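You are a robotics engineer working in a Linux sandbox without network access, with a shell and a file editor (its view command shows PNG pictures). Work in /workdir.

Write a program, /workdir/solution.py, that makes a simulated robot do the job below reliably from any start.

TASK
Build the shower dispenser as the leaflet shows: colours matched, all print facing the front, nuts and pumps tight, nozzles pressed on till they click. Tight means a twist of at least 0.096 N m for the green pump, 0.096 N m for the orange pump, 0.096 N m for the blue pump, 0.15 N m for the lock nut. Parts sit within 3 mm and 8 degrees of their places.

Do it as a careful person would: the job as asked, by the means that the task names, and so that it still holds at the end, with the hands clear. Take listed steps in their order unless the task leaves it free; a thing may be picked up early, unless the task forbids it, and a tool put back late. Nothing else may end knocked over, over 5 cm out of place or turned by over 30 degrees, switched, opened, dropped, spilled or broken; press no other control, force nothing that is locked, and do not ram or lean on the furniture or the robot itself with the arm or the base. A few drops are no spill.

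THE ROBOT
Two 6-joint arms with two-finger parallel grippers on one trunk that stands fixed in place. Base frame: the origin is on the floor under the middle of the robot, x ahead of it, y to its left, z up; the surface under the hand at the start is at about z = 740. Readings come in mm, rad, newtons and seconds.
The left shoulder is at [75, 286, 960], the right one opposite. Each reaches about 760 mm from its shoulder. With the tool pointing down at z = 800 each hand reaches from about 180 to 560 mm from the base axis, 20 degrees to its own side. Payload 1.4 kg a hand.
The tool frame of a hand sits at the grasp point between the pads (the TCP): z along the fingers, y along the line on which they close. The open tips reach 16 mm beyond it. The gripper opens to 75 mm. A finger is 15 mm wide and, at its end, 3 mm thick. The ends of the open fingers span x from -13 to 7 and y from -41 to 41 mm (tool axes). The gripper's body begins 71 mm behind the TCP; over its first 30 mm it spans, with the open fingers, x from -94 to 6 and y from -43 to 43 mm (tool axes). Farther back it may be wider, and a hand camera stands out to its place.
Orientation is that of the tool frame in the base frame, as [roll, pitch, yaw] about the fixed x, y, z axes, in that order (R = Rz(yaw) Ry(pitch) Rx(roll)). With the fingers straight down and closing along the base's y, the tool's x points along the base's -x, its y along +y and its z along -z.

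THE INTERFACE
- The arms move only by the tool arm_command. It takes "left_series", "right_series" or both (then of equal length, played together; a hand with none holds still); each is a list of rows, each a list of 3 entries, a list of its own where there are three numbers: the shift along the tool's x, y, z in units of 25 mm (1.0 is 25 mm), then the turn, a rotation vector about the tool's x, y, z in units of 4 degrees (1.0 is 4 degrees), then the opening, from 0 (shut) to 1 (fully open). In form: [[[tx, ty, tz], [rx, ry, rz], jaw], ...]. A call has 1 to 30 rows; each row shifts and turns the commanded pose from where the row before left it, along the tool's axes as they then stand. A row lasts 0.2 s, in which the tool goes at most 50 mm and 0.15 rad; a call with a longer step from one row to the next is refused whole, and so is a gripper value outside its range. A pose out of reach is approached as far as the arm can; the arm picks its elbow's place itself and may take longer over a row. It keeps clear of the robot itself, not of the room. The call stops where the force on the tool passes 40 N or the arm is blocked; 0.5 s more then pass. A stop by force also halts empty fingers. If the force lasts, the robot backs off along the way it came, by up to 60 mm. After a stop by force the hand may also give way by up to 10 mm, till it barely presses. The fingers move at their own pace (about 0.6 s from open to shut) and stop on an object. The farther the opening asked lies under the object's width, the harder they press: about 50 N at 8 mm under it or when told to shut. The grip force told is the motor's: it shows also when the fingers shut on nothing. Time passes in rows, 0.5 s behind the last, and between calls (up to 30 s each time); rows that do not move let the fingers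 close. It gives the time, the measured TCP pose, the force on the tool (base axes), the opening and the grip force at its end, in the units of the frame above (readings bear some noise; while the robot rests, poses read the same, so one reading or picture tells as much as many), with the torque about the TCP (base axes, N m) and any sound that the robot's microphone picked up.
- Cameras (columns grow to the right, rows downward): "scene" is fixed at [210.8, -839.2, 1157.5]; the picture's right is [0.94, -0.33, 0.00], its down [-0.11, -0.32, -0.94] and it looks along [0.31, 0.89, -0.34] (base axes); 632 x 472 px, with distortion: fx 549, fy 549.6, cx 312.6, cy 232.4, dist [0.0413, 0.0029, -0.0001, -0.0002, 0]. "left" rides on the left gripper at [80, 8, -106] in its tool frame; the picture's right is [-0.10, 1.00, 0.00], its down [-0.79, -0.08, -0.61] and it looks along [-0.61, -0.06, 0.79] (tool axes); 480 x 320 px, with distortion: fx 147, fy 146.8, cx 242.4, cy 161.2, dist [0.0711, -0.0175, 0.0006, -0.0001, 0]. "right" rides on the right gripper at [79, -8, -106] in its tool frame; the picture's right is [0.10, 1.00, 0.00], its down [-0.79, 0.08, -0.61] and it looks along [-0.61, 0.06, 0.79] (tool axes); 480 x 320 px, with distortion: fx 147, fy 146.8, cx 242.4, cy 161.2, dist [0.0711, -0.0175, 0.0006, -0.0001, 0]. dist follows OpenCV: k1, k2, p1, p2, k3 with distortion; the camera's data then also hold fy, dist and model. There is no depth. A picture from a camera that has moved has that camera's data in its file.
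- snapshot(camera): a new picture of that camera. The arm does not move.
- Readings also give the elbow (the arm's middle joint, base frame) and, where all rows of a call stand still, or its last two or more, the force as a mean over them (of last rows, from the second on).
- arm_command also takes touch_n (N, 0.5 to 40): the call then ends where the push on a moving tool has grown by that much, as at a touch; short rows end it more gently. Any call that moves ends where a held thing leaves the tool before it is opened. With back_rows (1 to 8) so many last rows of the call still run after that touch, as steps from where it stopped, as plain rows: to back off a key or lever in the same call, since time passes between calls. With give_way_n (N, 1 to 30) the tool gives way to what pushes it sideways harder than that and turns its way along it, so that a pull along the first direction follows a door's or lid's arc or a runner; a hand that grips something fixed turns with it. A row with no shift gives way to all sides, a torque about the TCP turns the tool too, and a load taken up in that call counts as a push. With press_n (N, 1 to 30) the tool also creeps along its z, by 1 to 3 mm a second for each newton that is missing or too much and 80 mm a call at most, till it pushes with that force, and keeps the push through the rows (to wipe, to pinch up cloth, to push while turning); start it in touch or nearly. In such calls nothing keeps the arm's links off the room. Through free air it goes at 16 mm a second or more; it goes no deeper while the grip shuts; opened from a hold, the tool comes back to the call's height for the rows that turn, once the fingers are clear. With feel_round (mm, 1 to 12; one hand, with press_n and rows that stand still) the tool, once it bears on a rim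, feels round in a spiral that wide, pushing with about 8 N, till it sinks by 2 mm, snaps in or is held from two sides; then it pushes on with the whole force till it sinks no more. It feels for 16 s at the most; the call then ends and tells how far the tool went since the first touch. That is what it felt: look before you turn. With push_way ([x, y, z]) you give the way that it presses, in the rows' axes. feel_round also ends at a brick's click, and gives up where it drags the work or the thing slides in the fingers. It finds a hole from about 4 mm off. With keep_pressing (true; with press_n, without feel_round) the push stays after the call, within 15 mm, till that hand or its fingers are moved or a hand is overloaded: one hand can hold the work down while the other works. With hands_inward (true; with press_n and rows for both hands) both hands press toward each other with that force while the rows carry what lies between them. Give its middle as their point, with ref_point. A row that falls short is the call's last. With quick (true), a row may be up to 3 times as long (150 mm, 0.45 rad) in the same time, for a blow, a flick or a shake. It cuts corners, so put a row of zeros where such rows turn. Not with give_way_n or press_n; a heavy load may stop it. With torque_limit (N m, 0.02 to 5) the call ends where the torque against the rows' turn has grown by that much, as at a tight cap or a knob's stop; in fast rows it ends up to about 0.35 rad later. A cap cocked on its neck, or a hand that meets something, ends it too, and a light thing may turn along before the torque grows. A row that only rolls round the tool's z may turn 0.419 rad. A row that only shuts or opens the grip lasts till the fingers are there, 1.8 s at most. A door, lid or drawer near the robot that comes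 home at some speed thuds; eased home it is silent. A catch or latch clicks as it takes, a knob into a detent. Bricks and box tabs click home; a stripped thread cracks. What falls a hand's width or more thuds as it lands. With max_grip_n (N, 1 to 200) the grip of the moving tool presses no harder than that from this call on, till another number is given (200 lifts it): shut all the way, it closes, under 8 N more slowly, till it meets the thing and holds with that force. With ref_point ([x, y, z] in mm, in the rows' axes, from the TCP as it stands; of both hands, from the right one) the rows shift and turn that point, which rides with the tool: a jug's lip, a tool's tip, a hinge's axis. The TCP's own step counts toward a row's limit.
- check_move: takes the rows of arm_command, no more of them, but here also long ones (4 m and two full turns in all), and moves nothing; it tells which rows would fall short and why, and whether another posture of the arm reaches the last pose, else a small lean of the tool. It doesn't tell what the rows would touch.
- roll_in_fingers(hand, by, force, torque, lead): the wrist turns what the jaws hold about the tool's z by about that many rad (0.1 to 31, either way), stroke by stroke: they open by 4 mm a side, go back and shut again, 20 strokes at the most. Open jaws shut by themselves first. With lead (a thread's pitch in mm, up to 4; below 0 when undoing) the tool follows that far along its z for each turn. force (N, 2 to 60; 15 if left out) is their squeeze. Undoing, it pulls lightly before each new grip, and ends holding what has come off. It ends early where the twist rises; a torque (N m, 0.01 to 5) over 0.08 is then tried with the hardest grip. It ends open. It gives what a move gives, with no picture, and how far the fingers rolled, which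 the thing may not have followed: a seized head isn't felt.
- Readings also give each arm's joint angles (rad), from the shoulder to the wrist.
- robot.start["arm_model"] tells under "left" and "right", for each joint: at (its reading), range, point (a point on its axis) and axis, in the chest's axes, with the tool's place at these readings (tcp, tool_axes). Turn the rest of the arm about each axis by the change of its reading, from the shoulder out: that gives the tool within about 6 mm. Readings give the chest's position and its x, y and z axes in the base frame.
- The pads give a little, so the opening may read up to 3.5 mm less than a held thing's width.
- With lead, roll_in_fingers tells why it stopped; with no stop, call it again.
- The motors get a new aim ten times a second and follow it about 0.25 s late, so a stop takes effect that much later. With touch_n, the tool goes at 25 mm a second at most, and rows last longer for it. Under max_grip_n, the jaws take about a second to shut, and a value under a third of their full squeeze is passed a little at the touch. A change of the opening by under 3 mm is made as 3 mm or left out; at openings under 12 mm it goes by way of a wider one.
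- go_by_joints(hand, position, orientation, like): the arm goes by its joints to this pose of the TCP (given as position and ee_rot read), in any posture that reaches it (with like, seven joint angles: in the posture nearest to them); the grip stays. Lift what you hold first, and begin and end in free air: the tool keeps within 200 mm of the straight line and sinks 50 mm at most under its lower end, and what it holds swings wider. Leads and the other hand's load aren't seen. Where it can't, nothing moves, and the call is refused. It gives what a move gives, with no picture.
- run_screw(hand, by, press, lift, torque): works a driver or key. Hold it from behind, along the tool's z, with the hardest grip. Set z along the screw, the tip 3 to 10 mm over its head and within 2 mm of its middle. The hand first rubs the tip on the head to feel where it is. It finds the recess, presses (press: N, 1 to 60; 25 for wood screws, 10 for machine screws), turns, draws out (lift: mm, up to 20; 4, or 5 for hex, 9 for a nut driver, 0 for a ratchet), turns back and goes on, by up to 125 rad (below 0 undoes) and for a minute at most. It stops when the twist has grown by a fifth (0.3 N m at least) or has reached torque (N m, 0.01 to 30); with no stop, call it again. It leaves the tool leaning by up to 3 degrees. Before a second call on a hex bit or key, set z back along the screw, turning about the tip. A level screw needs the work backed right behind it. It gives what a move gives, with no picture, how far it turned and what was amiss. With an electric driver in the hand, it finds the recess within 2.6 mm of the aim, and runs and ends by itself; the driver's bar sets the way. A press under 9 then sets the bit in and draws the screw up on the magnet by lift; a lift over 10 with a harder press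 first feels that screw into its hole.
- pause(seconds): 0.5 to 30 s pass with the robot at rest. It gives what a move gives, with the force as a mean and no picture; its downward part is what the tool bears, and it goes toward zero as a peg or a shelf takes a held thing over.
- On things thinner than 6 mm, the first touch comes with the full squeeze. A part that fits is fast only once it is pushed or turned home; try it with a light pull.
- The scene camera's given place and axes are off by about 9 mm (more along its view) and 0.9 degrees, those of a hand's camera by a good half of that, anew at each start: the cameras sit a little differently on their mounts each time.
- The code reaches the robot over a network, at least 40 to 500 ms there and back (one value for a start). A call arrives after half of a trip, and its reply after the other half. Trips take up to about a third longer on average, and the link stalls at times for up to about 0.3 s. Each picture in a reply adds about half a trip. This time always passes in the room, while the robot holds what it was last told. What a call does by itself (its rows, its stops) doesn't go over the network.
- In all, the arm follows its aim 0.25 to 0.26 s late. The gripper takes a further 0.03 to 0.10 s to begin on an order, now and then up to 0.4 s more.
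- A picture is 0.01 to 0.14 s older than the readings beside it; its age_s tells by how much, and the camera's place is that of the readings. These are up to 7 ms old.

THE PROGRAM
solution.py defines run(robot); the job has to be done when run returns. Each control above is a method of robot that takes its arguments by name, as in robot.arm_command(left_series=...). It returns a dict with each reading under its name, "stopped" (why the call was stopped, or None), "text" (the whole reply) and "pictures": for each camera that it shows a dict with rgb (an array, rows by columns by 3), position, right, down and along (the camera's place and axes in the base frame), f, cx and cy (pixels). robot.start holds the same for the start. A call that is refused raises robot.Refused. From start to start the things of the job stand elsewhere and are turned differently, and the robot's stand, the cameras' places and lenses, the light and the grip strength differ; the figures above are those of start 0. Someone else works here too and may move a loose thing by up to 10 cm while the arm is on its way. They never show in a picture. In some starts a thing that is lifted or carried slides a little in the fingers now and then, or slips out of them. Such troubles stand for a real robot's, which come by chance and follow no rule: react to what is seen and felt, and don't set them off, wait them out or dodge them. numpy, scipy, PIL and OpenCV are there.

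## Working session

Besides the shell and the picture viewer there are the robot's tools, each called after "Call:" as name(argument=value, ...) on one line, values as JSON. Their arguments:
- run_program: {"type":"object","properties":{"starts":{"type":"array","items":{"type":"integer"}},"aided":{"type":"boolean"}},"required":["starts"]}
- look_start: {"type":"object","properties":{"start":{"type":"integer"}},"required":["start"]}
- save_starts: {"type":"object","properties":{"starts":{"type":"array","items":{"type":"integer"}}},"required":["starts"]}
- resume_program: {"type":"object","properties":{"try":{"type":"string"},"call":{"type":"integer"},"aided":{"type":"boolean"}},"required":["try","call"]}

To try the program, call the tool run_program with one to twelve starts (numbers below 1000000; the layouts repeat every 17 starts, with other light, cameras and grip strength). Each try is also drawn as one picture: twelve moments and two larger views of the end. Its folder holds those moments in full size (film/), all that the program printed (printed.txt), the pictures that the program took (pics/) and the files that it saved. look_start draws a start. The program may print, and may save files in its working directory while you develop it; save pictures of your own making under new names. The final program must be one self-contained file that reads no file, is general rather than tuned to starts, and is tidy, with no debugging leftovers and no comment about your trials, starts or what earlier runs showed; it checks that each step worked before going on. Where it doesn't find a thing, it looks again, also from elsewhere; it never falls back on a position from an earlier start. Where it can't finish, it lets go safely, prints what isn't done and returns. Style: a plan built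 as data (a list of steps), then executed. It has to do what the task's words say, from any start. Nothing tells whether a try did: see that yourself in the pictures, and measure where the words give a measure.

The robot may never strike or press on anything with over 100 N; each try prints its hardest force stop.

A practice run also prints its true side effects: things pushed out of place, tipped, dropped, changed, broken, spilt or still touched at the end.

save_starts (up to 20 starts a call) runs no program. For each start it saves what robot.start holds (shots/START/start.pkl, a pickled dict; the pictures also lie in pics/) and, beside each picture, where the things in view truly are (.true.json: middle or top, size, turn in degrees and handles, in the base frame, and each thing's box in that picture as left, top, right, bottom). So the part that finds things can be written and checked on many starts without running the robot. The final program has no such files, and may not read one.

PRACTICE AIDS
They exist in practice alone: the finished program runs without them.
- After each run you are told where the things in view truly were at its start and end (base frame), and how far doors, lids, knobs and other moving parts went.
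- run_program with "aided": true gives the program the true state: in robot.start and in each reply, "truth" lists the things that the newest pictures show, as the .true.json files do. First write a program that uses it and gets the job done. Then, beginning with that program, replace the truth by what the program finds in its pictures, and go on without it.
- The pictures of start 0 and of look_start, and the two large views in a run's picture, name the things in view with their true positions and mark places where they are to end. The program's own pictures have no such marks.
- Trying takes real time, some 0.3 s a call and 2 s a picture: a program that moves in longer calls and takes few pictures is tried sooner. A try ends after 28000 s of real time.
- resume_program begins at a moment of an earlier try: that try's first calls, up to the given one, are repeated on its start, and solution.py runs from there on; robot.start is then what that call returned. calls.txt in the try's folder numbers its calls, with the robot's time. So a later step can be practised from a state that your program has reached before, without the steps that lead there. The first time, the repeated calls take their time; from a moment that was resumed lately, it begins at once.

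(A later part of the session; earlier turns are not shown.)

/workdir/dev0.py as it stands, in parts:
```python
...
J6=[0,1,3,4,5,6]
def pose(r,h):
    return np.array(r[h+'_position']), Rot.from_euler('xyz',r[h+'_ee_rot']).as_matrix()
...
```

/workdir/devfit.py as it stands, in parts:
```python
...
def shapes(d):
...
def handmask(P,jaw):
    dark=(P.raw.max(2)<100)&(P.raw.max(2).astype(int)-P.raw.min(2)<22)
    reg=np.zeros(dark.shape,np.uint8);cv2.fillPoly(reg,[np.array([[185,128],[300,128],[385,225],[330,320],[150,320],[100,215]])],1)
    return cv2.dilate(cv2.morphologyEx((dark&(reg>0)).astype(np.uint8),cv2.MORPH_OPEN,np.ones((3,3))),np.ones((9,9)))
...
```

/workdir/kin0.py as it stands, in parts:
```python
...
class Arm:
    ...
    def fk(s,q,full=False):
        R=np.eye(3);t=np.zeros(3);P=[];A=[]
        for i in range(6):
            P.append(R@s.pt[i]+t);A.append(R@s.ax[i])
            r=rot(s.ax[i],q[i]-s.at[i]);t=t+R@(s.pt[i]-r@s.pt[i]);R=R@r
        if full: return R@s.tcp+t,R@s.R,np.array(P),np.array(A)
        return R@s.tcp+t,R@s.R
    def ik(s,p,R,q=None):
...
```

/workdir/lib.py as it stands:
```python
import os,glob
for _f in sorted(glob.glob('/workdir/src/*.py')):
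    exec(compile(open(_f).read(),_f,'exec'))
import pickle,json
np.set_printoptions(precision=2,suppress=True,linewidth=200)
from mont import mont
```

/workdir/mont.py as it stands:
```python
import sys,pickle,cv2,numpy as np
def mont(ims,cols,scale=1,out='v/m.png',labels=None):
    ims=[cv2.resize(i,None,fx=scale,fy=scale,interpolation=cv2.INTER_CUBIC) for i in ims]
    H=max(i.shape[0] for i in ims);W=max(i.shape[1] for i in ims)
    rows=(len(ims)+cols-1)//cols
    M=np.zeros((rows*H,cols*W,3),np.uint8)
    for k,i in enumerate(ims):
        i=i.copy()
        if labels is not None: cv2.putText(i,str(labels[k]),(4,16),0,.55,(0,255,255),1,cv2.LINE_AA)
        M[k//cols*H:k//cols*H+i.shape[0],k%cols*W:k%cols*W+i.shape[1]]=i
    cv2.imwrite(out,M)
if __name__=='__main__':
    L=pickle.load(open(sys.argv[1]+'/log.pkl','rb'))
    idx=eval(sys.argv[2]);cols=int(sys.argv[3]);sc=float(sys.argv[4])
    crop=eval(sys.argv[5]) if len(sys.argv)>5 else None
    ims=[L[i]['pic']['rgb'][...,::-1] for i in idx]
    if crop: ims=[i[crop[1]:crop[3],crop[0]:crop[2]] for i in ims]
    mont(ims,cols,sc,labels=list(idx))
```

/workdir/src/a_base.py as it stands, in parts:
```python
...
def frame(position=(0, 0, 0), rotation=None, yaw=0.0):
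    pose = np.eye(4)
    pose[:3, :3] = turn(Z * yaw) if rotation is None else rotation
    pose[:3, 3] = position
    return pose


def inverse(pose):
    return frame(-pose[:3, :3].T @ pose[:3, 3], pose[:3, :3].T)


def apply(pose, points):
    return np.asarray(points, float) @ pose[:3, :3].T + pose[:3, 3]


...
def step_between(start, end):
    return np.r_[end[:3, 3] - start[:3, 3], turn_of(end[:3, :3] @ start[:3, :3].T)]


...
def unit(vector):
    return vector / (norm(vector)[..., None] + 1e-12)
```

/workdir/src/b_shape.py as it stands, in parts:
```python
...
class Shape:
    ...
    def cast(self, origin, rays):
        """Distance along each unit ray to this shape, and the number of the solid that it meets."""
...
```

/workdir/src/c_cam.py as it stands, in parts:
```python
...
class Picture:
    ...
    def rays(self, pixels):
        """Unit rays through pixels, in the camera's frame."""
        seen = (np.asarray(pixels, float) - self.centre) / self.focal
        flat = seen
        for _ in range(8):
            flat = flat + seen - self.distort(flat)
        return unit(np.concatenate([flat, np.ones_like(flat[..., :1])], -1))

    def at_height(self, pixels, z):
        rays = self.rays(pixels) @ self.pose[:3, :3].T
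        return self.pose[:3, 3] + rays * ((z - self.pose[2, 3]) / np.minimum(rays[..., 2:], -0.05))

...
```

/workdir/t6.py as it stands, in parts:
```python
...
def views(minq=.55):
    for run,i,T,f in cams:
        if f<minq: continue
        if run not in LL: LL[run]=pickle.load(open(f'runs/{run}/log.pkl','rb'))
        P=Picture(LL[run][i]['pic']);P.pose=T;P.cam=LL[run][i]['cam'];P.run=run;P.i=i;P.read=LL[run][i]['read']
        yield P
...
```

```bash
cd /workdir; export OMP_NUM_THREADS=1 OPENBLAS_NUM_THREADS=1; cat > t9.py <<'E'
from lib import *
from kin0 import Arm
S0=pickle.load(open('shots/0/start.pkl','rb'));data=pickle.load(open('armdata.pkl','rb'))
def grav(p,R,P,Ax):
    # rough link masses
    pts=[(1.3,(P[1]+P[2])/2,1),(1.0,(P[2]+P[3])/2,2),(.45,(P[3]+P[4])/2,3),(.4,P[5]-R[:,2]*20,4),(.7,P[5]+R[:,2]*30,5)]
    return np.array([sum(m*9.81*np.cross(c-P[i],-Z)@Ax[i]/1000 for m,c,k in pts if k>=i) for i in range(6)])
def design(A,q,M,feat):
    p,R,P,Ax=A.fk(q,True);C=frame(p,R)@M;c=C[:3,3];tau=grav(p,R,P,Ax)
    Jj=np.vstack([np.cross(Ax,c-P).T,Ax.T]);cols=[];sig=[];nm=[]
    def add(n,J,s): cols.append(J);sig.extend([s]*J.shape[1] if np.isscalar(s) else s);nm.extend([n]*J.shape[1])
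    add('off',Jj,.04)
    add('mt',np.vstack([R,np.zeros((3,3))]),4);add('mr',np.vstack([np.zeros((3,3)),R]),.01)
    if 'c' in feat: add('c',(Jj*tau)[:,1:],[.005,.005,.01,.01,.01])
    if 's' in feat: add('sc',Jj*(q-[.4,.6,1.2,1.2,1.57,0]),.02)
    if 'b' in feat: add('bt',np.vstack([np.eye(3),np.zeros((3,3))]),3);add('br',np.vstack([np.cross(np.eye(3),c-P[0]).T,np.eye(3)]),.01)
    if 't' in feat: add('tr',np.vstack([np.cross(R.T,c-p).T,R]),.03)
    if 'e' in feat: add('e',np.hstack([Jj*np.sin(q),Jj*np.cos(q)]),.02)
    if 'l' in feat: add('l',np.vstack([np.array([unit(P[2]-P[1]),unit(P[3]-P[2]),R[:,2]]).T,np.zeros((3,3))]),2)
    return C,np.hstack(cols),np.array(sig),nm
if __name__=='__main__':
  for feat in ['','c','s','b','t','e','l','cb','cs','cbs','cbste','cbstel']:
    res=[]
    for (run,h),rows in data.items():
        if len(rows)<10: continue
        A=Arm(S0,h);Js=[];es=[]
        for q,M,T,i in rows:
            C,J,sig,nm=design(A,q,M,feat)
            Js.append(J);es.append(step_between(C,T))
        Js=np.array(Js);es=np.array(es);s=np.array([.8,.8,.8,.003,.003,.003]);w=np.ones(len(es))
        for it in range(10):
            J=(Js/s[:,None]*w[:,None,None]).reshape(-1,len(sig));e=(es/s*w[:,None]).ravel()
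            x=np.linalg.solve(J.T@J+np.diag(1/sig**2),J.T@e);r=es-Js@x;w=1/np.sqrt(1+((r/s)**2).mean(1)/2)
        res.append(r)
        if feat in('c',): print(run,h,'off',x[:6]/DEG,'mount',x[6:9],x[9:12]/DEG,'c',x[12:]*1000)
    r=np.vstack(res);r[:,3:]/=DEG;print(feat,'med',np.median(np.abs(r),0),'p90',np.percentile(np.abs(r),90,0))
E
python3 t9.py
```

```text
 med [0.54 0.85 0.5  0.13 0.12 0.12] p90 [2.14 2.55 1.45 0.39 0.29 0.29]
004_start0 right off [-0.54  1.39 -1.98  2.64  0.31  0.56] mount [-5.02  2.99 -9.62] [-0.28  0.34 -0.06] c [0.88 0.63 1.78 0.29 0.  ]
006_start16 left off [-1.09  0.9  -0.62  1.37 -1.31 -0.47] mount [-2.43  2.52  2.24] [ 0.33 -0.22 -0.08] c [ 0.06 -0.18  3.46  0.04  0.  ]
006_start16 right off [-0.06  1.77 -1.87  1.34  0.26 -4.16] mount [-1.61  3.75  2.48] [ 0.17 -0.62 -0.41] c [-0.61  1.14  5.12 -0.03 -0.  ]
006_start1 left off [ 0.79 -0.02 -0.41  0.53  2.38 -2.08] mount [0.42 2.98 4.63] [ 0.27 -0.14  0.01] c [ 1.34 -2.22  4.12 -0.15 -0.  ]
006_start1 right off [-0.21  1.29 -1.33  1.21 -0.79 -2.94] mount [0.27 1.52 2.09] [-0.08 -0.11 -0.24] c [-0.6   0.71  7.92  0.24  0.  ]
006_start3 right off [ 0.62 -0.47 -0.84  0.07  1.31 -1.09] mount [ 1.32 -0.41 -4.07] [-0.46 -0.16 -0.04] c [0.74 2.26 6.07 0.26 0.  ]
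006_start31 left off [ 0.82  0.67 -0.15  0.95  2.53  0.22] mount [ 1.54 -2.1  -1.91] [ 0.45 -0.4   0.09] c [ 0.14 -2.53  4.14 -0.25 -0.  ]
006_start31 right off [ 0.19  1.08 -2.02  1.62  1.21 -0.76] mount [ 4.25 -3.99  1.99] [0.33 0.61 0.13] c [0.05 0.64 8.23 0.21 0.  ]
006_start26 left off [ 0.23 -1.17  0.13 -0.82  0.6   0.24] mount [ 2.08  2.9  -0.75] [-0.06 -0.13 -0.16] c [ 1.25  2.32  6.23 -0.16 -0.  ]
006_start26 right off [-0.6   1.64 -1.73  2.38 -0.5  -2.49] mount [-0.32 -1.5  -3.18] [-0.17  0.36 -0.08] c [-0.25 -1.96  8.87  0.02  0.  ]
c med [0.55 0.88 0.4  0.12 0.08 0.12] p90 [2.07 2.57 1.35 0.36 0.24 0.28]
s med [0.44 0.77 0.41 0.12 0.1  0.15] p90 [1.54 2.   1.48 0.37 0.22 0.37]
b med [0.32 0.51 0.34 0.07 0.1  0.11] p90 [1.11 1.25 0.86 0.22 0.24 0.27]
t med [0.55 0.86 0.5  0.13 0.11 0.12] p90 [2.1  2.51 1.43 0.4  0.29 0.29]
e med [0.43 0.65 0.38 0.12 0.09 0.11] p90 [1.49 1.61 1.4  0.37 0.22 0.38]
l med [0.47 0.84 0.33 0.12 0.11 0.12] p90 [1.53 2.45 1.13 0.38 0.27 0.28]
cb med [0.28 0.49 0.31 0.05 0.06 0.11] p90 [1.05 1.24 0.85 0.15 0.17 0.27]
cs med [0.38 0.74 0.35 0.11 0.1  0.15] p90 [1.41 2.02 1.28 0.35 0.23 0.37]
cbs med [0.28 0.45 0.32 0.06 0.06 0.11] p90 [1.   1.16 0.85 0.14 0.16 0.24]
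cbste med [0.29 0.43 0.29 0.06 0.06 0.09] p90 [0.94 1.16 0.8  0.14 0.17 0.24]
cbstel med [0.27 0.4  0.25 0.06 0.06 0.09] p90 [0.92 1.07 0.82 0.15 0.17 0.23]
```

```bash
cd /workdir; cat > t10.py <<'E'
from t6 import *
L=pickle.load(open('runs/006_start31/log.pkl','rb'))
ims=[]
for i in(20,21,23):
    im=L[i]['pic']['rgb'][115:260,100:370,::-1];im=cv2.resize(im,None,fx=3,fy=3,interpolation=cv2.INTER_CUBIC)
    im=(255*(im/255.)**.6).astype(np.uint8)
    for x in range(100,370,20): cv2.putText(im,str(x),((x-100)*3-9,12),0,.35,(0,0,255));cv2.line(im,((x-100)*3+1,14),((x-100)*3+1,20),(0,0,255))
    for y in range(120,260,20): cv2.putText(im,str(y),(8,(y-115)*3+5),0,.35,(0,0,255));cv2.line(im,(0,(y-115)*3+1),(6,(y-115)*3+1),(0,0,255))
    ims.append(im);print(L[i]['read']['right_opening'])
mont(ims[::2],2,out='v/a.png')
E
python3 t10.py
```

```text
75.0
38.0
0.0
```

View /workdir/v/a.png

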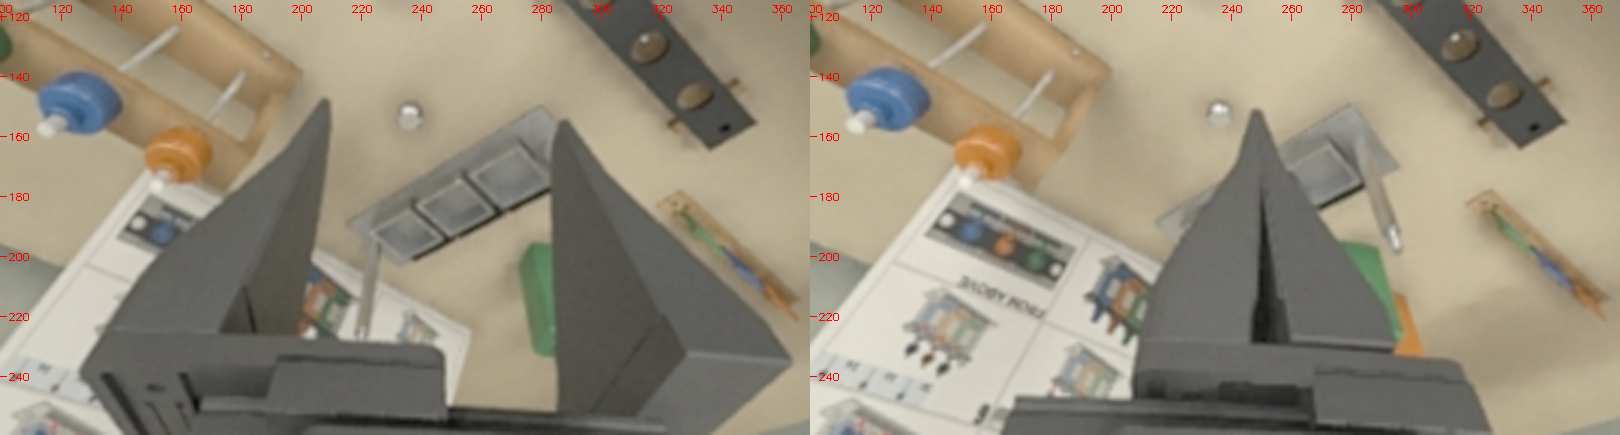

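```bash
cd /workdir; export OMP_NUM_THREADS=1 OPENBLAS_NUM_THREADS=1; cat > t11.py <<'E'
from t6 import *
from collections import defaultdict
S=shapes(pickle.load(open('dims.pkl','rb')));tab=defaultdict(list);col=defaultdict(list);rng=np.random.default_rng(0)
for P in views(.58):
    uu,vv=np.meshgrid(np.arange(P.size[0]),np.arange(P.size[1]));u=np.c_[uu.ravel(),vv.ravel()];rays=P.rays(u)@P.pose[:3,:3].T;eye=P.pose[:3,3]
    dep=np.full(len(rays),np.inf);paint=np.full(len(rays),'',object)
    g=P.at_height(u,740);paint[(g[:,0]>240)&(g[:,0]<520)&(abs(g[:,1])<450)&(rays[:,2]<-.1)]='table'
    for t in TH[P.run]:
        d,w=S[t.kind].cast(apply(inverse(t.pose),eye),rays@t.pose[:3,:3]);h=d<dep;dep[h]=d[h];paint[h]=np.array([s.paint+'_'+t.kind.split()[-1] for s in S[t.kind].solids],object)[w[h]]
    paint=paint.reshape(uu.shape);m=handmask(P,0)==0
    if P.cam=='scene': continue
    t=np.median(P.rgb[(paint=='table')&m],0);tab[P.run,P.cam].append([t[0]/t[1],t[2]/t[1],t[1]])
    im=P.rgb/t*[195,170,122]
    for k in set(paint.ravel()):
        e=cv2.erode(((paint==k)&m).astype(np.uint8),np.ones((3,3)))>0
        if k and e.sum()>3: v=im[e];col[k].append(v[rng.integers(len(v),size=min(len(v),60))])
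for k,v in tab.items(): print(k,np.mean(v,0),np.std(v,0)*[10,10,1])
for k,v in sorted(col.items()):
    v=np.vstack(v)+1;f=np.c_[np.log(v[:,0]/v[:,1]),np.log(v[:,2]/v[:,1]),v[:,1]];print(k,*[np.percentile(f[:,i],[3,20,50,80,97]) for i in range(3)])
E
python3 t11.py
```

```text
('004_start0', 'right') [  1.13   0.72 152.  ] [ 0.05  0.09 11.3 ]
('004_start0', 'left') [  1.17   0.72 147.5 ] [0.05 0.01 1.5 ]
('006_start16', 'left') [  1.13   0.76 118.38] [0.06 0.05 8.73]
('006_start16', 'right') [  1.15   0.74 134.64] [0.07 0.04 8.06]
('006_start1', 'left') [  1.12   0.74 123.77] [0.08 0.11 7.67]
('006_start1', 'right') [  1.13   0.73 130.61] [0.05 0.08 7.05]
('006_start3', 'left') [  1.17   0.75 136.25] [0.09 0.03 3.27]
('006_start3', 'right') [  1.17   0.76 157.5 ] [0.03 0.1  9.33]
('006_start13', 'left') [  1.2    0.73 115.12] [ 0.16  0.14 12.64]
('006_start13', 'right') [  1.2    0.71 128.67] [0.11 0.06 7.85]
('006_start31', 'left') [  1.15   0.75 136.  ] [0.05 0.05 7.01]
('006_start31', 'right') [  1.11   0.76 147.62] [ 0.04  0.07 10.64]
('006_start26', 'left') [  1.16   0.71 146.08] [ 0.09  0.08 12.32]
('006_start26', 'right') [  1.15   0.72 134.  ] [0.03 0.05 6.6 ]
black_bar [-0.    0.03  0.05  0.11  0.27] [-0.46 -0.22 -0.13 -0.1  -0.07] [ 31.8   51.08  68.73  91.17 116.13]
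black_stand [-0.02  0.02  0.05  0.1   0.29] [-0.72 -0.26 -0.15 -0.1  -0.06] [  9.55  23.52  41.14  68.48 113.38]
blue_flask [-0.6  -0.44 -0.34 -0.13  0.09] [-0.23  0.14  0.29  0.36  0.44] [ 49.    67.37  84.85 108.84 208.51]
blue_nameplate [-0.39 -0.33 -0.26 -0.18 -0.06] [0.12 0.21 0.26 0.31 0.35] [ 52.91  72.22  89.15 102.71 120.16]
blue_nozzle [-0.5  -0.43 -0.34 -0.23 -0.07] [0.06 0.23 0.3  0.35 0.39] [ 40.92  71.63  98.72 115.96 133.77]
blue_pump [-0.61 -0.47 -0.34 -0.23 -0.05] [0.14 0.26 0.32 0.38 0.46] [ 39.81  58.64  77.56  98.99 133.66]
green_flask [-0.7  -0.56 -0.44 -0.19  0.07] [-0.72 -0.64 -0.59 -0.49 -0.18] [ 63.22  84.63 102.73 125.87 205.48]
green_nameplate [-0.52 -0.41 -0.34 -0.26 -0.11] [-0.83 -0.59 -0.51 -0.46 -0.34] [ 57.31  95.32 117.24 130.02 151.51]
green_nozzle [-0.62 -0.56 -0.44 -0.31 -0.17] [-0.84 -0.61 -0.55 -0.49 -0.36] [ 45.94  84.45 125.27 150.03 174.99]
green_pump [-0.76 -0.6  -0.49 -0.38 -0.25] [-0.78 -0.65 -0.58 -0.5  -0.37] [ 52.22  74.55  99.08 124.75 161.38]
orange_flask [0.09 0.55 0.62 0.66 0.71] [-1.58 -1.3  -1.14 -0.84 -0.23] [ 58.43  76.12  91.74 113.95 183.74]
orange_nameplate [0.46 0.51 0.55 0.59 0.65] [-1.3  -1.03 -0.89 -0.79 -0.67] [ 58.4   78.67  97.75 118.35 132.66]
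orange_nozzle [0.44 0.53 0.58 0.63 0.71] [-1.49 -1.17 -1.01 -0.79 -0.57] [ 49.86  75.21 107.4  145.42 169.78]
orange_pump [0.5  0.58 0.64 0.69 0.78] [-2.09 -1.41 -1.18 -0.92 -0.62] [ 39.64  64.06  87.21 108.8  138.01]
steel_nut [-0.01  0.04  0.07  0.11  0.16] [-0.37 -0.27 -0.19 -0.11 -0.03] [ 86.64 113.55 137.77 212.93 327.51]
steel_stand [0.02 0.04 0.05 0.09 0.14] [-0.32 -0.21 -0.14 -0.11 -0.08] [ 66.38  99.13 123.4  156.07 214.65]
table [0.11 0.13 0.14 0.15 0.18] [-0.38 -0.35 -0.33 -0.31 -0.29] [106.97 147.38 172.   188.77 213.81]
white_pump [0.01 0.05 0.08 0.12 0.18] [-0.35 -0.24 -0.19 -0.15 -0.11] [ 91.4  134.19 172.17 217.86 271.15]
wood_holder [0.17 0.24 0.29 0.34 0.42] [-0.84 -0.62 -0.52 -0.45 -0.3 ] [ 42.48  69.69  95.65 120.86 157.29]
wood_rack [0.24 0.28 0.31 0.35 0.41] [-0.81 -0.67 -0.56 -0.5  -0.44] [ 55.2   72.45 102.74 138.1  168.58]
```

```bash
cd /workdir; export OMP_NUM_THREADS=1 OPENBLAS_NUM_THREADS=1; cat > an2.py <<'E'
from dev0 import *
import glob
S=pickle.load(open('/workdir/shots/0/start.pkl','rb'))
allL=[];allT=[]
for run in sorted(glob.glob('runs/00[56]_*')):
  M=pickle.load(open(run+'/mv.pkl','rb'))
  for hh in('left','right'):
    A=Arm(S,hh);lag=[];tau=[];mv=[];qp=None;Q=[]
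    for h,p,R,r in M:
        if h!=hh: continue
        q0=np.array(r[h+'_joint angles'])[J6];q=A.ik(p,R,q0);qm=A.ik(*pose(r,h),q0)
        if q is None: continue
        a,B,P,X=A.fk(qm,True);J=np.vstack([np.cross(X,a-P).T/1000,X.T])
        lag.append(q-qm);tau.append(J.T@np.r_[r[h+'_wrist_force'],r[h+'_wrist_torque']]);mv.append(qm-(qp if qp is not None else qm));qp=qm;Q.append(qm)
    if len(lag)<10: continue
    lag=np.array(lag);tau=np.array(tau);mv=np.array(mv)
    K=-(tau*tau).sum(0)/(tau*lag).sum(0);cc=[np.corrcoef(lag[:,i],tau[:,i])[0,1] for i in range(6)]
    print(run[5:],hh,'K',(-(tau*lag).sum(0)/(lag*lag).sum(0)).round(0),'cc',np.array(cc),end=' ')
    print('b',*['%.0f/%.0f'%tuple(1000*np.r_[np.median(lag[m,i]*np.sign(mv[m,i])),np.std(lag[m,i]*np.sign(mv[m,i]))]) if (m:=np.abs(mv[:,i])>.05).sum()>2 else '-' for i in range(6)])
    if run.endswith('31') and hh=='left':
        for a,b,c in zip(mv,lag,tau): print('   ',a,(b*1000).round(0),c)
E
python3 an2.py
```

```text
005_start1 left K [ 23. -26.  79. -87.  11.   6.] cc [-0.31  0.59 -0.74  0.67 -0.2  -0.67] b 2/1 13/5 6/7 3/6 - 6/1
005_start16 left K [ 26. -30.  76. -72.   6.   6.] cc [-0.35  0.56 -0.7   0.54 -0.1  -0.67] b 2/1 9/1 -2/6 -4/3 - 6/1
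006_start1 left K [ 49. -19.  29. -37.  -8.   9.] cc [-0.52  0.52 -0.48  0.38  0.3  -0.4 ] b 2/1 17/8 13/19 5/10 - 6/3
006_start1 right K [ 17. -18.  82. -62. -17.   3.] cc [-0.45  0.42 -0.73  0.52  0.34 -0.22] b 4/2 12/3 7/6 5/5 - 5/3
006_start13 left K [ 28. -37.  45. -67.  -7.  12.] cc [-0.51  0.84 -0.58  0.63  0.26 -0.45] b 3/2 11/8 5/16 5/11 - 7/2
006_start13 right K [ 26. -25.  91.  -9.   3.   3.] cc [-0.22  0.71 -0.74  0.38 -0.06 -0.01] b 3/2 11/5 8/7 5/33 - 4/3
006_start16 left K [  51.  -40.  100. -110.   -2.    9.] cc [-0.72  0.7  -0.67  0.65  0.07 -0.43] b 4/2 10/4 5/6 2/4 - 6/2
006_start16 right K [ 26. -25.  77. -42.   4.   2.] cc [-0.63  0.86 -0.77  0.51 -0.09 -0.12] b 3/2 11/4 9/6 4/5 - 6/3
006_start26 left K [ 24. -33. 122. -94.  -5.   5.] cc [-0.5   0.83 -0.84  0.53  0.13 -0.19] b 2/2 13/4 10/4 6/4 - 5/3
006_start26 right K [  9. -19.  35. -19.  15.  13.] cc [-0.1   0.42 -0.51  0.19 -0.51 -0.43] b 4/1 13/11 7/19 1/11 - 7/2
006_start3 left K [ 16.  10. -19.  31.  15.   2.] cc [-0.22 -0.21  0.18 -0.21 -0.39 -0.09] b 3/1 11/10 2/16 6/9 - 5/2
006_start3 right K [  9. -36.  41. -28.  17.   5.] cc [-0.09  0.83 -0.46  0.23 -0.39 -0.23] b 4/3 11/8 7/15 4/10 - 6/4
006_start31 left K [  23.  -28.  116. -101.  -10.   -3.] cc [-0.49  0.71 -0.82  0.51  0.26  0.07] b 3/2 12/3 8/3 4/3 - 6/3
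    [0. 0. 0. 0. 0. 0.] [-3. -7.  5. -4. -4. -5.] [ 0.45 -0.24 -1.12 -0.66 -0.32  0.1 ]
    [ 0.28  0.07 -0.12  0.03 -0.01  0.25] [  5.   9. -10.   5.   1.   2.] [ 0.05  0.17  0.63  0.36 -0.06 -0.02]
    [ 0.17  0.19 -0.06 -0.12 -0.   -0.14] [ 5.  8. -8. -4.  2. -7.] [-0.27 -0.05  0.16  0.2   0.15 -0.06]
    [ 0.  0. -0. -0.  0. -0.] [ 4.  6. -6. -3.  2. -6.] [-0.05  0.43  1.17  0.71  0.07 -0.02]
    [ 0. -0. -0.  0. -0.  0.] [ 4.  6. -6. -3.  2. -6.] [-0.27  0.27  0.66  0.38  0.13  0.02]
    [-0.  0.  0. -0.  0. -0.] [ 4.  6. -6. -3.  2. -5.] [-0.13  0.29  0.62  0.34  0.07 -0.01]
    [ 0.3   0.48 -0.59  0.11 -0.   -0.  ] [  3.  12. -10.   4.   4.  -2.] [-0.26  0.89  1.8   1.41  0.09  0.  ]
    [-0.07 -0.04  0.1  -0.04  0.    0.79] [ -2. -17.  11.  -6.   0.   6.] [-0.12 -0.42 -1.11 -0.9   0.03  0.08]
    [-0.03 -0.15  0.24 -0.08  0.    0.84] [ -1. -18.  12.  -9.  -1.   6.] [ 0.23 -0.6  -1.27 -0.86 -0.21  0.11]
    [-0.12  0.28 -0.45  0.06 -0.    0.02] [-2. 11. -7.  2. -4.  6.] [-0.08  0.94  1.75  1.46  0.2  -0.26]
    [ 0.02  0.12 -0.22  0.02 -0.   -0.92] [ 4. 12. -8.  2. -3. -8.] [-0.24  0.55  1.38  1.49  0.12 -0.2 ]
    [ 0.06 -0.17  0.34 -0.32  0.01 -0.73] [  6. -18.  11.  -9.   2.  -4.] [-0.16 -0.47 -1.4  -1.3   0.01  0.02]
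    [ 0.   -0.26  0.49 -0.49  0.   -0.  ] [  4. -14.  11.  -8.  -0.  -3.] [-0.01 -0.4  -1.43 -1.06  0.    0.03]
    [ 0.06  0.43 -0.82  0.81  0.01 -0.72] [ 5. 12. -6.  3.  4. -6.] [ 0.2  -0.67 -0.97 -0.86 -0.   -0.08]
    [ 0.03 -0.09  0.22 -0.02  0.   -0.93] [  3. -15.   4.   0.  -1.  -3.] [ 0.33 -0.44 -1.06 -0.98 -0.01 -0.18]
    [ 0.16 -0.31  0.47 -0.06 -0.    0.01] [  1. -17.   6.  -5.  -6.   0.] [ 0.03  0.12  0.01 -0.08  0.02 -0.06]
    [-0.55 -0.03  0.03 -0.02 -0.    0.85] [-3. -8. -2.  2. -6.  2.] [ 0.39 -0.32 -1.23 -0.97 -0.07 -0.13]
    [-0.27  0.33 -0.58  0.15 -0.01  0.78] [-0. 12. -9.  4.  2.  5.] [ 0.07  0.62  0.85  0.63  0.01 -0.05]
    [-0.02 -0.43  0.72 -0.19  0.    0.  ] [  1. -13.   9.  -5.   1.   1.] [ 0.07 -0.3  -1.59 -1.27 -0.02 -0.01]
    [ 0.13 -0.13  0.17 -0.05 -0.   -1.25] [  3.  -8.   3.  -0.   1. -12.] [ 0.03 -0.29 -0.93 -0.63  0.02 -0.07]
    [-0.16 -0.27  0.07  0.2   0.    1.13] [-2. -8.  4.  3. -1.  8.] [-0.04 -0.26 -1.   -0.61  0.04 -0.04]
006_start31 right K [ 42. -40.  87. -95. -10.  13.] cc [-0.47  0.79 -0.79  0.63  0.33 -0.51] b 4/2 14/5 9/9 7/4 - 7/3
```

```bash
cd /workdir; ls; ls src runs; cat src/a_base.py src/b_shape.py src/c_cam.py lib.py
```

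```text
__pycache__
an1.py
an2.py
armdata.pkl
cams.pkl
dev0.py
devfit.py
dims.pkl
kin0.py
lib.py
mont.py
pics
runs
shots
solution.py
src
start0
t1.py
t10.py
t11.py
t2.py
t3.py
t4.py
t5.py
t6.py
t7.py
t8.py
t9.py
tab.py
things.pkl
v
runs:
002_start15
003_start0
004_start0
005_start1
005_start16
006_start1
006_start13
006_start16
006_start26
006_start3
006_start31

src:
a_base.py
b_shape.py
c_cam.py
import itertools

import cv2
import numpy as np
from scipy.spatial import ConvexHull
from scipy.spatial.transform import Rotation

cv2.setNumThreads(1)

TABLE = 740.0
DEG = np.pi / 180
X, Y, Z = np.eye(3)
HANDS = ("left", "right")
COLOURS = ("green", "orange", "blue")


# ---------------------------------------------------------------- poses

def turn(vector):
    return cv2.Rodrigues(np.asarray(vector, float))[0]


def turn_of(matrix):
    return Rotation.from_matrix(matrix[:3, :3]).as_rotvec()


def frame(position=(0, 0, 0), rotation=None, yaw=0.0):
    pose = np.eye(4)
    pose[:3, :3] = turn(Z * yaw) if rotation is None else rotation
    pose[:3, 3] = position
    return pose


def inverse(pose):
    return frame(-pose[:3, :3].T @ pose[:3, 3], pose[:3, :3].T)


def apply(pose, points):
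    return np.asarray(points, float) @ pose[:3, :3].T + pose[:3, 3]


def nudged(pose, step):
    """The pose shifted by step[:3] and turned about its own origin by step[3:], in outer axes."""
    return frame(pose[:3, 3] + step[:3], turn(step[3:]) @ pose[:3, :3])


def shifted(pose, shift):
    return frame(pose[:3, 3] + shift, pose[:3, :3])


def step_between(start, end):
    return np.r_[end[:3, 3] - start[:3, 3], turn_of(end[:3, :3] @ start[:3, :3].T)]


def yaw_of(pose):
    return np.arctan2(pose[1, 0], pose[0, 0])


def wrap(angle):
    return (angle + np.pi) % (2 * np.pi) - np.pi


def norm(vector, axis=-1):
    return np.linalg.norm(vector, axis=axis)


def unit(vector):
    return vector / (norm(vector)[..., None] + 1e-12)
# ---------------------------------------------------------------- shapes

class Solid:
    """The convex hull of some points, in one paint."""

    def __init__(self, points, paint, drawn=True):
        hull = ConvexHull(points)
        self.paint, self.drawn = paint, drawn
        self.corners = hull.points[hull.vertices]
        self.planes = np.unique(hull.equations.round(5), axis=0)
        self.centre = (hull.min_bound + hull.max_bound) / 2
        self.radius = norm(self.corners - self.centre).max()
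        normals = hull.equations[:, :3]
        self.edges = np.array([
            [*hull.points[np.delete(hull.simplices[face], k)], normals[face], normals[other]]
            for face, others in enumerate(hull.neighbors) for k, other in enumerate(others)
            if face < other and normals[face] @ normals[other] < 0.9999])


def outline(width, depth, rounding=0.0, steps=4):
    """Corners of a rectangle with rounded corners, counter-clockwise."""
    points = []
    for quarter, (sx, sy) in enumerate(((1, 1), (-1, 1), (-1, -1), (1, -1))):
        for angle in (quarter + (np.arange(steps) + 0.5) / steps) * np.pi / 2:
            points.append([sx * (width / 2 - rounding) + 1.01 * rounding * np.cos(angle),
                           sy * (depth / 2 - rounding) + 1.01 * rounding * np.sin(angle)])
    return np.array(points)


def block(paint, x, y, z, width, depth, rounding=0.0, bevel=(0, 0), drawn=True):
    """An upright prism from z[0] to z[1]; bevel rounds its foot and its top."""
    points = []
    for height, sign, size in zip(z, (1, -1), bevel):
        for inset, rise in ((1, 0), (0.3, 0.3), (0, 1)) if size else ((0, 0),):
            ring = outline(width - 2 * inset * size, depth - 2 * inset * size, max(rounding - inset * size, 0))
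            points += [[x + a, y + b, height + sign * rise * size] for a, b in ring]
    return Solid(np.array(points), paint, drawn)


def rod(paint, x, y, z, diameter, bevel=(0, 0), drawn=True):
    return block(paint, x, y, z, diameter, diameter, diameter / 2, bevel, drawn)


def ring(x, y, z, diameter):
    angles = np.linspace(0, 2 * np.pi, 17)
    return np.c_[x + diameter / 2 * np.cos(angles), y + diameter / 2 * np.sin(angles), np.full(17, z)]


class Shape:
    """Convex solids, and rims: closed lines round a hole in an upward face, with their paint."""

    def __init__(self, solids, rims=()):
        self.solids, self.rims = solids, rims
        self.corners = np.vstack([solid.corners for solid in solids])
        self.centres = np.array([solid.centre for solid in solids])
        self.radii = np.array([solid.radius for solid in solids])
        self.edges = np.vstack([solid.edges for solid in solids if solid.drawn] or [np.zeros((0, 4, 3))])

    def cast(self, origin, rays):
        """Distance along each unit ray to this shape, and the number of the solid that it meets."""
        depth, which = np.full(len(rays), np.inf), np.full(len(rays), -1)
        to_centre = self.centres - origin
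        reach = np.sqrt(np.maximum((to_centre ** 2).sum(1) - self.radii ** 2, 0))
        near = rays @ to_centre.T >= np.where(reach > 0, reach, -np.inf)
        for k in np.flatnonzero(near.any(0)):
            rows, planes = np.flatnonzero(near[:, k]), self.solids[k].planes
            slope = rays[rows] @ planes[:, :3].T
            slope[slope == 0] = 1e-12
            cross = -(planes[:, :3] @ origin + planes[:, 3]) / slope
            enter = np.where(slope < 0, cross, -np.inf).max(1)
            leave = np.where(slope > 0, cross, np.inf).min(1)
            hit = (enter < leave) & (enter > 0) & (enter < depth[rows])
            depth[rows[hit]], which[rows[hit]] = enter[hit], k
        return depth, which

    def lines(self, eye):
        """The edges that may show from the eye: contours and creases."""
        start, end, first, second = self.edges.transpose(1, 0, 2)
        faces = [((eye - start) * normal).sum(1) > 0 for normal in (first, second)]
        crease = ((first * second).sum(1) < 0.5) & faces[0] & faces[1]
        keep = (faces[0] != faces[1]) | crease
        return start[keep], end[keep]
# ---------------------------------------------------------------- pictures

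class Picture:
    """One camera picture with its lens; pose is the camera's frame (right, down, along)."""

    def __init__(self, data):
        self.raw = np.asarray(data["rgb"])
        self.size = np.array(self.raw.shape[1::-1])
        self.focal = np.array([data["f"], data.get("fy", data["f"])])
        self.centre = np.array([data["cx"], data["cy"]])
        self.dist = np.asarray(data.get("dist", np.zeros(5)), float)
        axes = Rotation.from_matrix(np.c_[data["right"], data["down"], data["along"]]).as_matrix()
        self.read_pose = self.pose = frame(data["position"], axes)
        self.rgb = self.raw.astype(np.float32)

    def distort(self, flat):
        k1, k2, p1, p2, k3 = self.dist
        x, y = flat[..., 0], flat[..., 1]
        r2 = x * x + y * y
        held = np.minimum(r2, 4.0)
        radial = 1 + held * (k1 + held * (k2 + held * k3))
        return np.stack([x * radial + 2 * p1 * x * y + p2 * (r2 + 2 * x * x),
                         y * radial + p1 * (r2 + 2 * y * y) + 2 * p2 * x * y], -1)

    def project(self, local):
        """Pixels of points given in the camera's frame."""
        return self.distort(local[..., :2] / np.maximum(local[..., 2:], 1.0)) * self.focal + self.centre

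    def pixels(self, points):
        return self.project(apply(inverse(self.pose), points))

    def rays(self, pixels):
        """Unit rays through pixels, in the camera's frame."""
        seen = (np.asarray(pixels, float) - self.centre) / self.focal
        flat = seen
        for _ in range(8):
            flat = flat + seen - self.distort(flat)
        return unit(np.concatenate([flat, np.ones_like(flat[..., :1])], -1))

    def at_height(self, pixels, z):
        rays = self.rays(pixels) @ self.pose[:3, :3].T
        return self.pose[:3, 3] + rays * ((z - self.pose[2, 3]) / np.minimum(rays[..., 2:], -0.05))

    def shows(self, pixels, margin=3):
        return ((pixels >= margin) & (pixels <= self.size - 1 - margin)).all(-1)


def sample(image, pixels):
    pixels = np.asarray(pixels, np.float32)
    flat = pixels.reshape(-1, pixels.shape[-2], 2)
    values = cv2.remap(image, flat, None, cv2.INTER_LINEAR, borderMode=cv2.BORDER_REPLICATE)
    return values.reshape(pixels.shape[:-1] + image.shape[2:])
import os,glob
for _f in sorted(glob.glob('/workdir/src/*.py')):
    exec(compile(open(_f).read(),_f,'exec'))
import pickle,json
np.set_printoptions(precision=2,suppress=True,linewidth=200)
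from mont import mont
```

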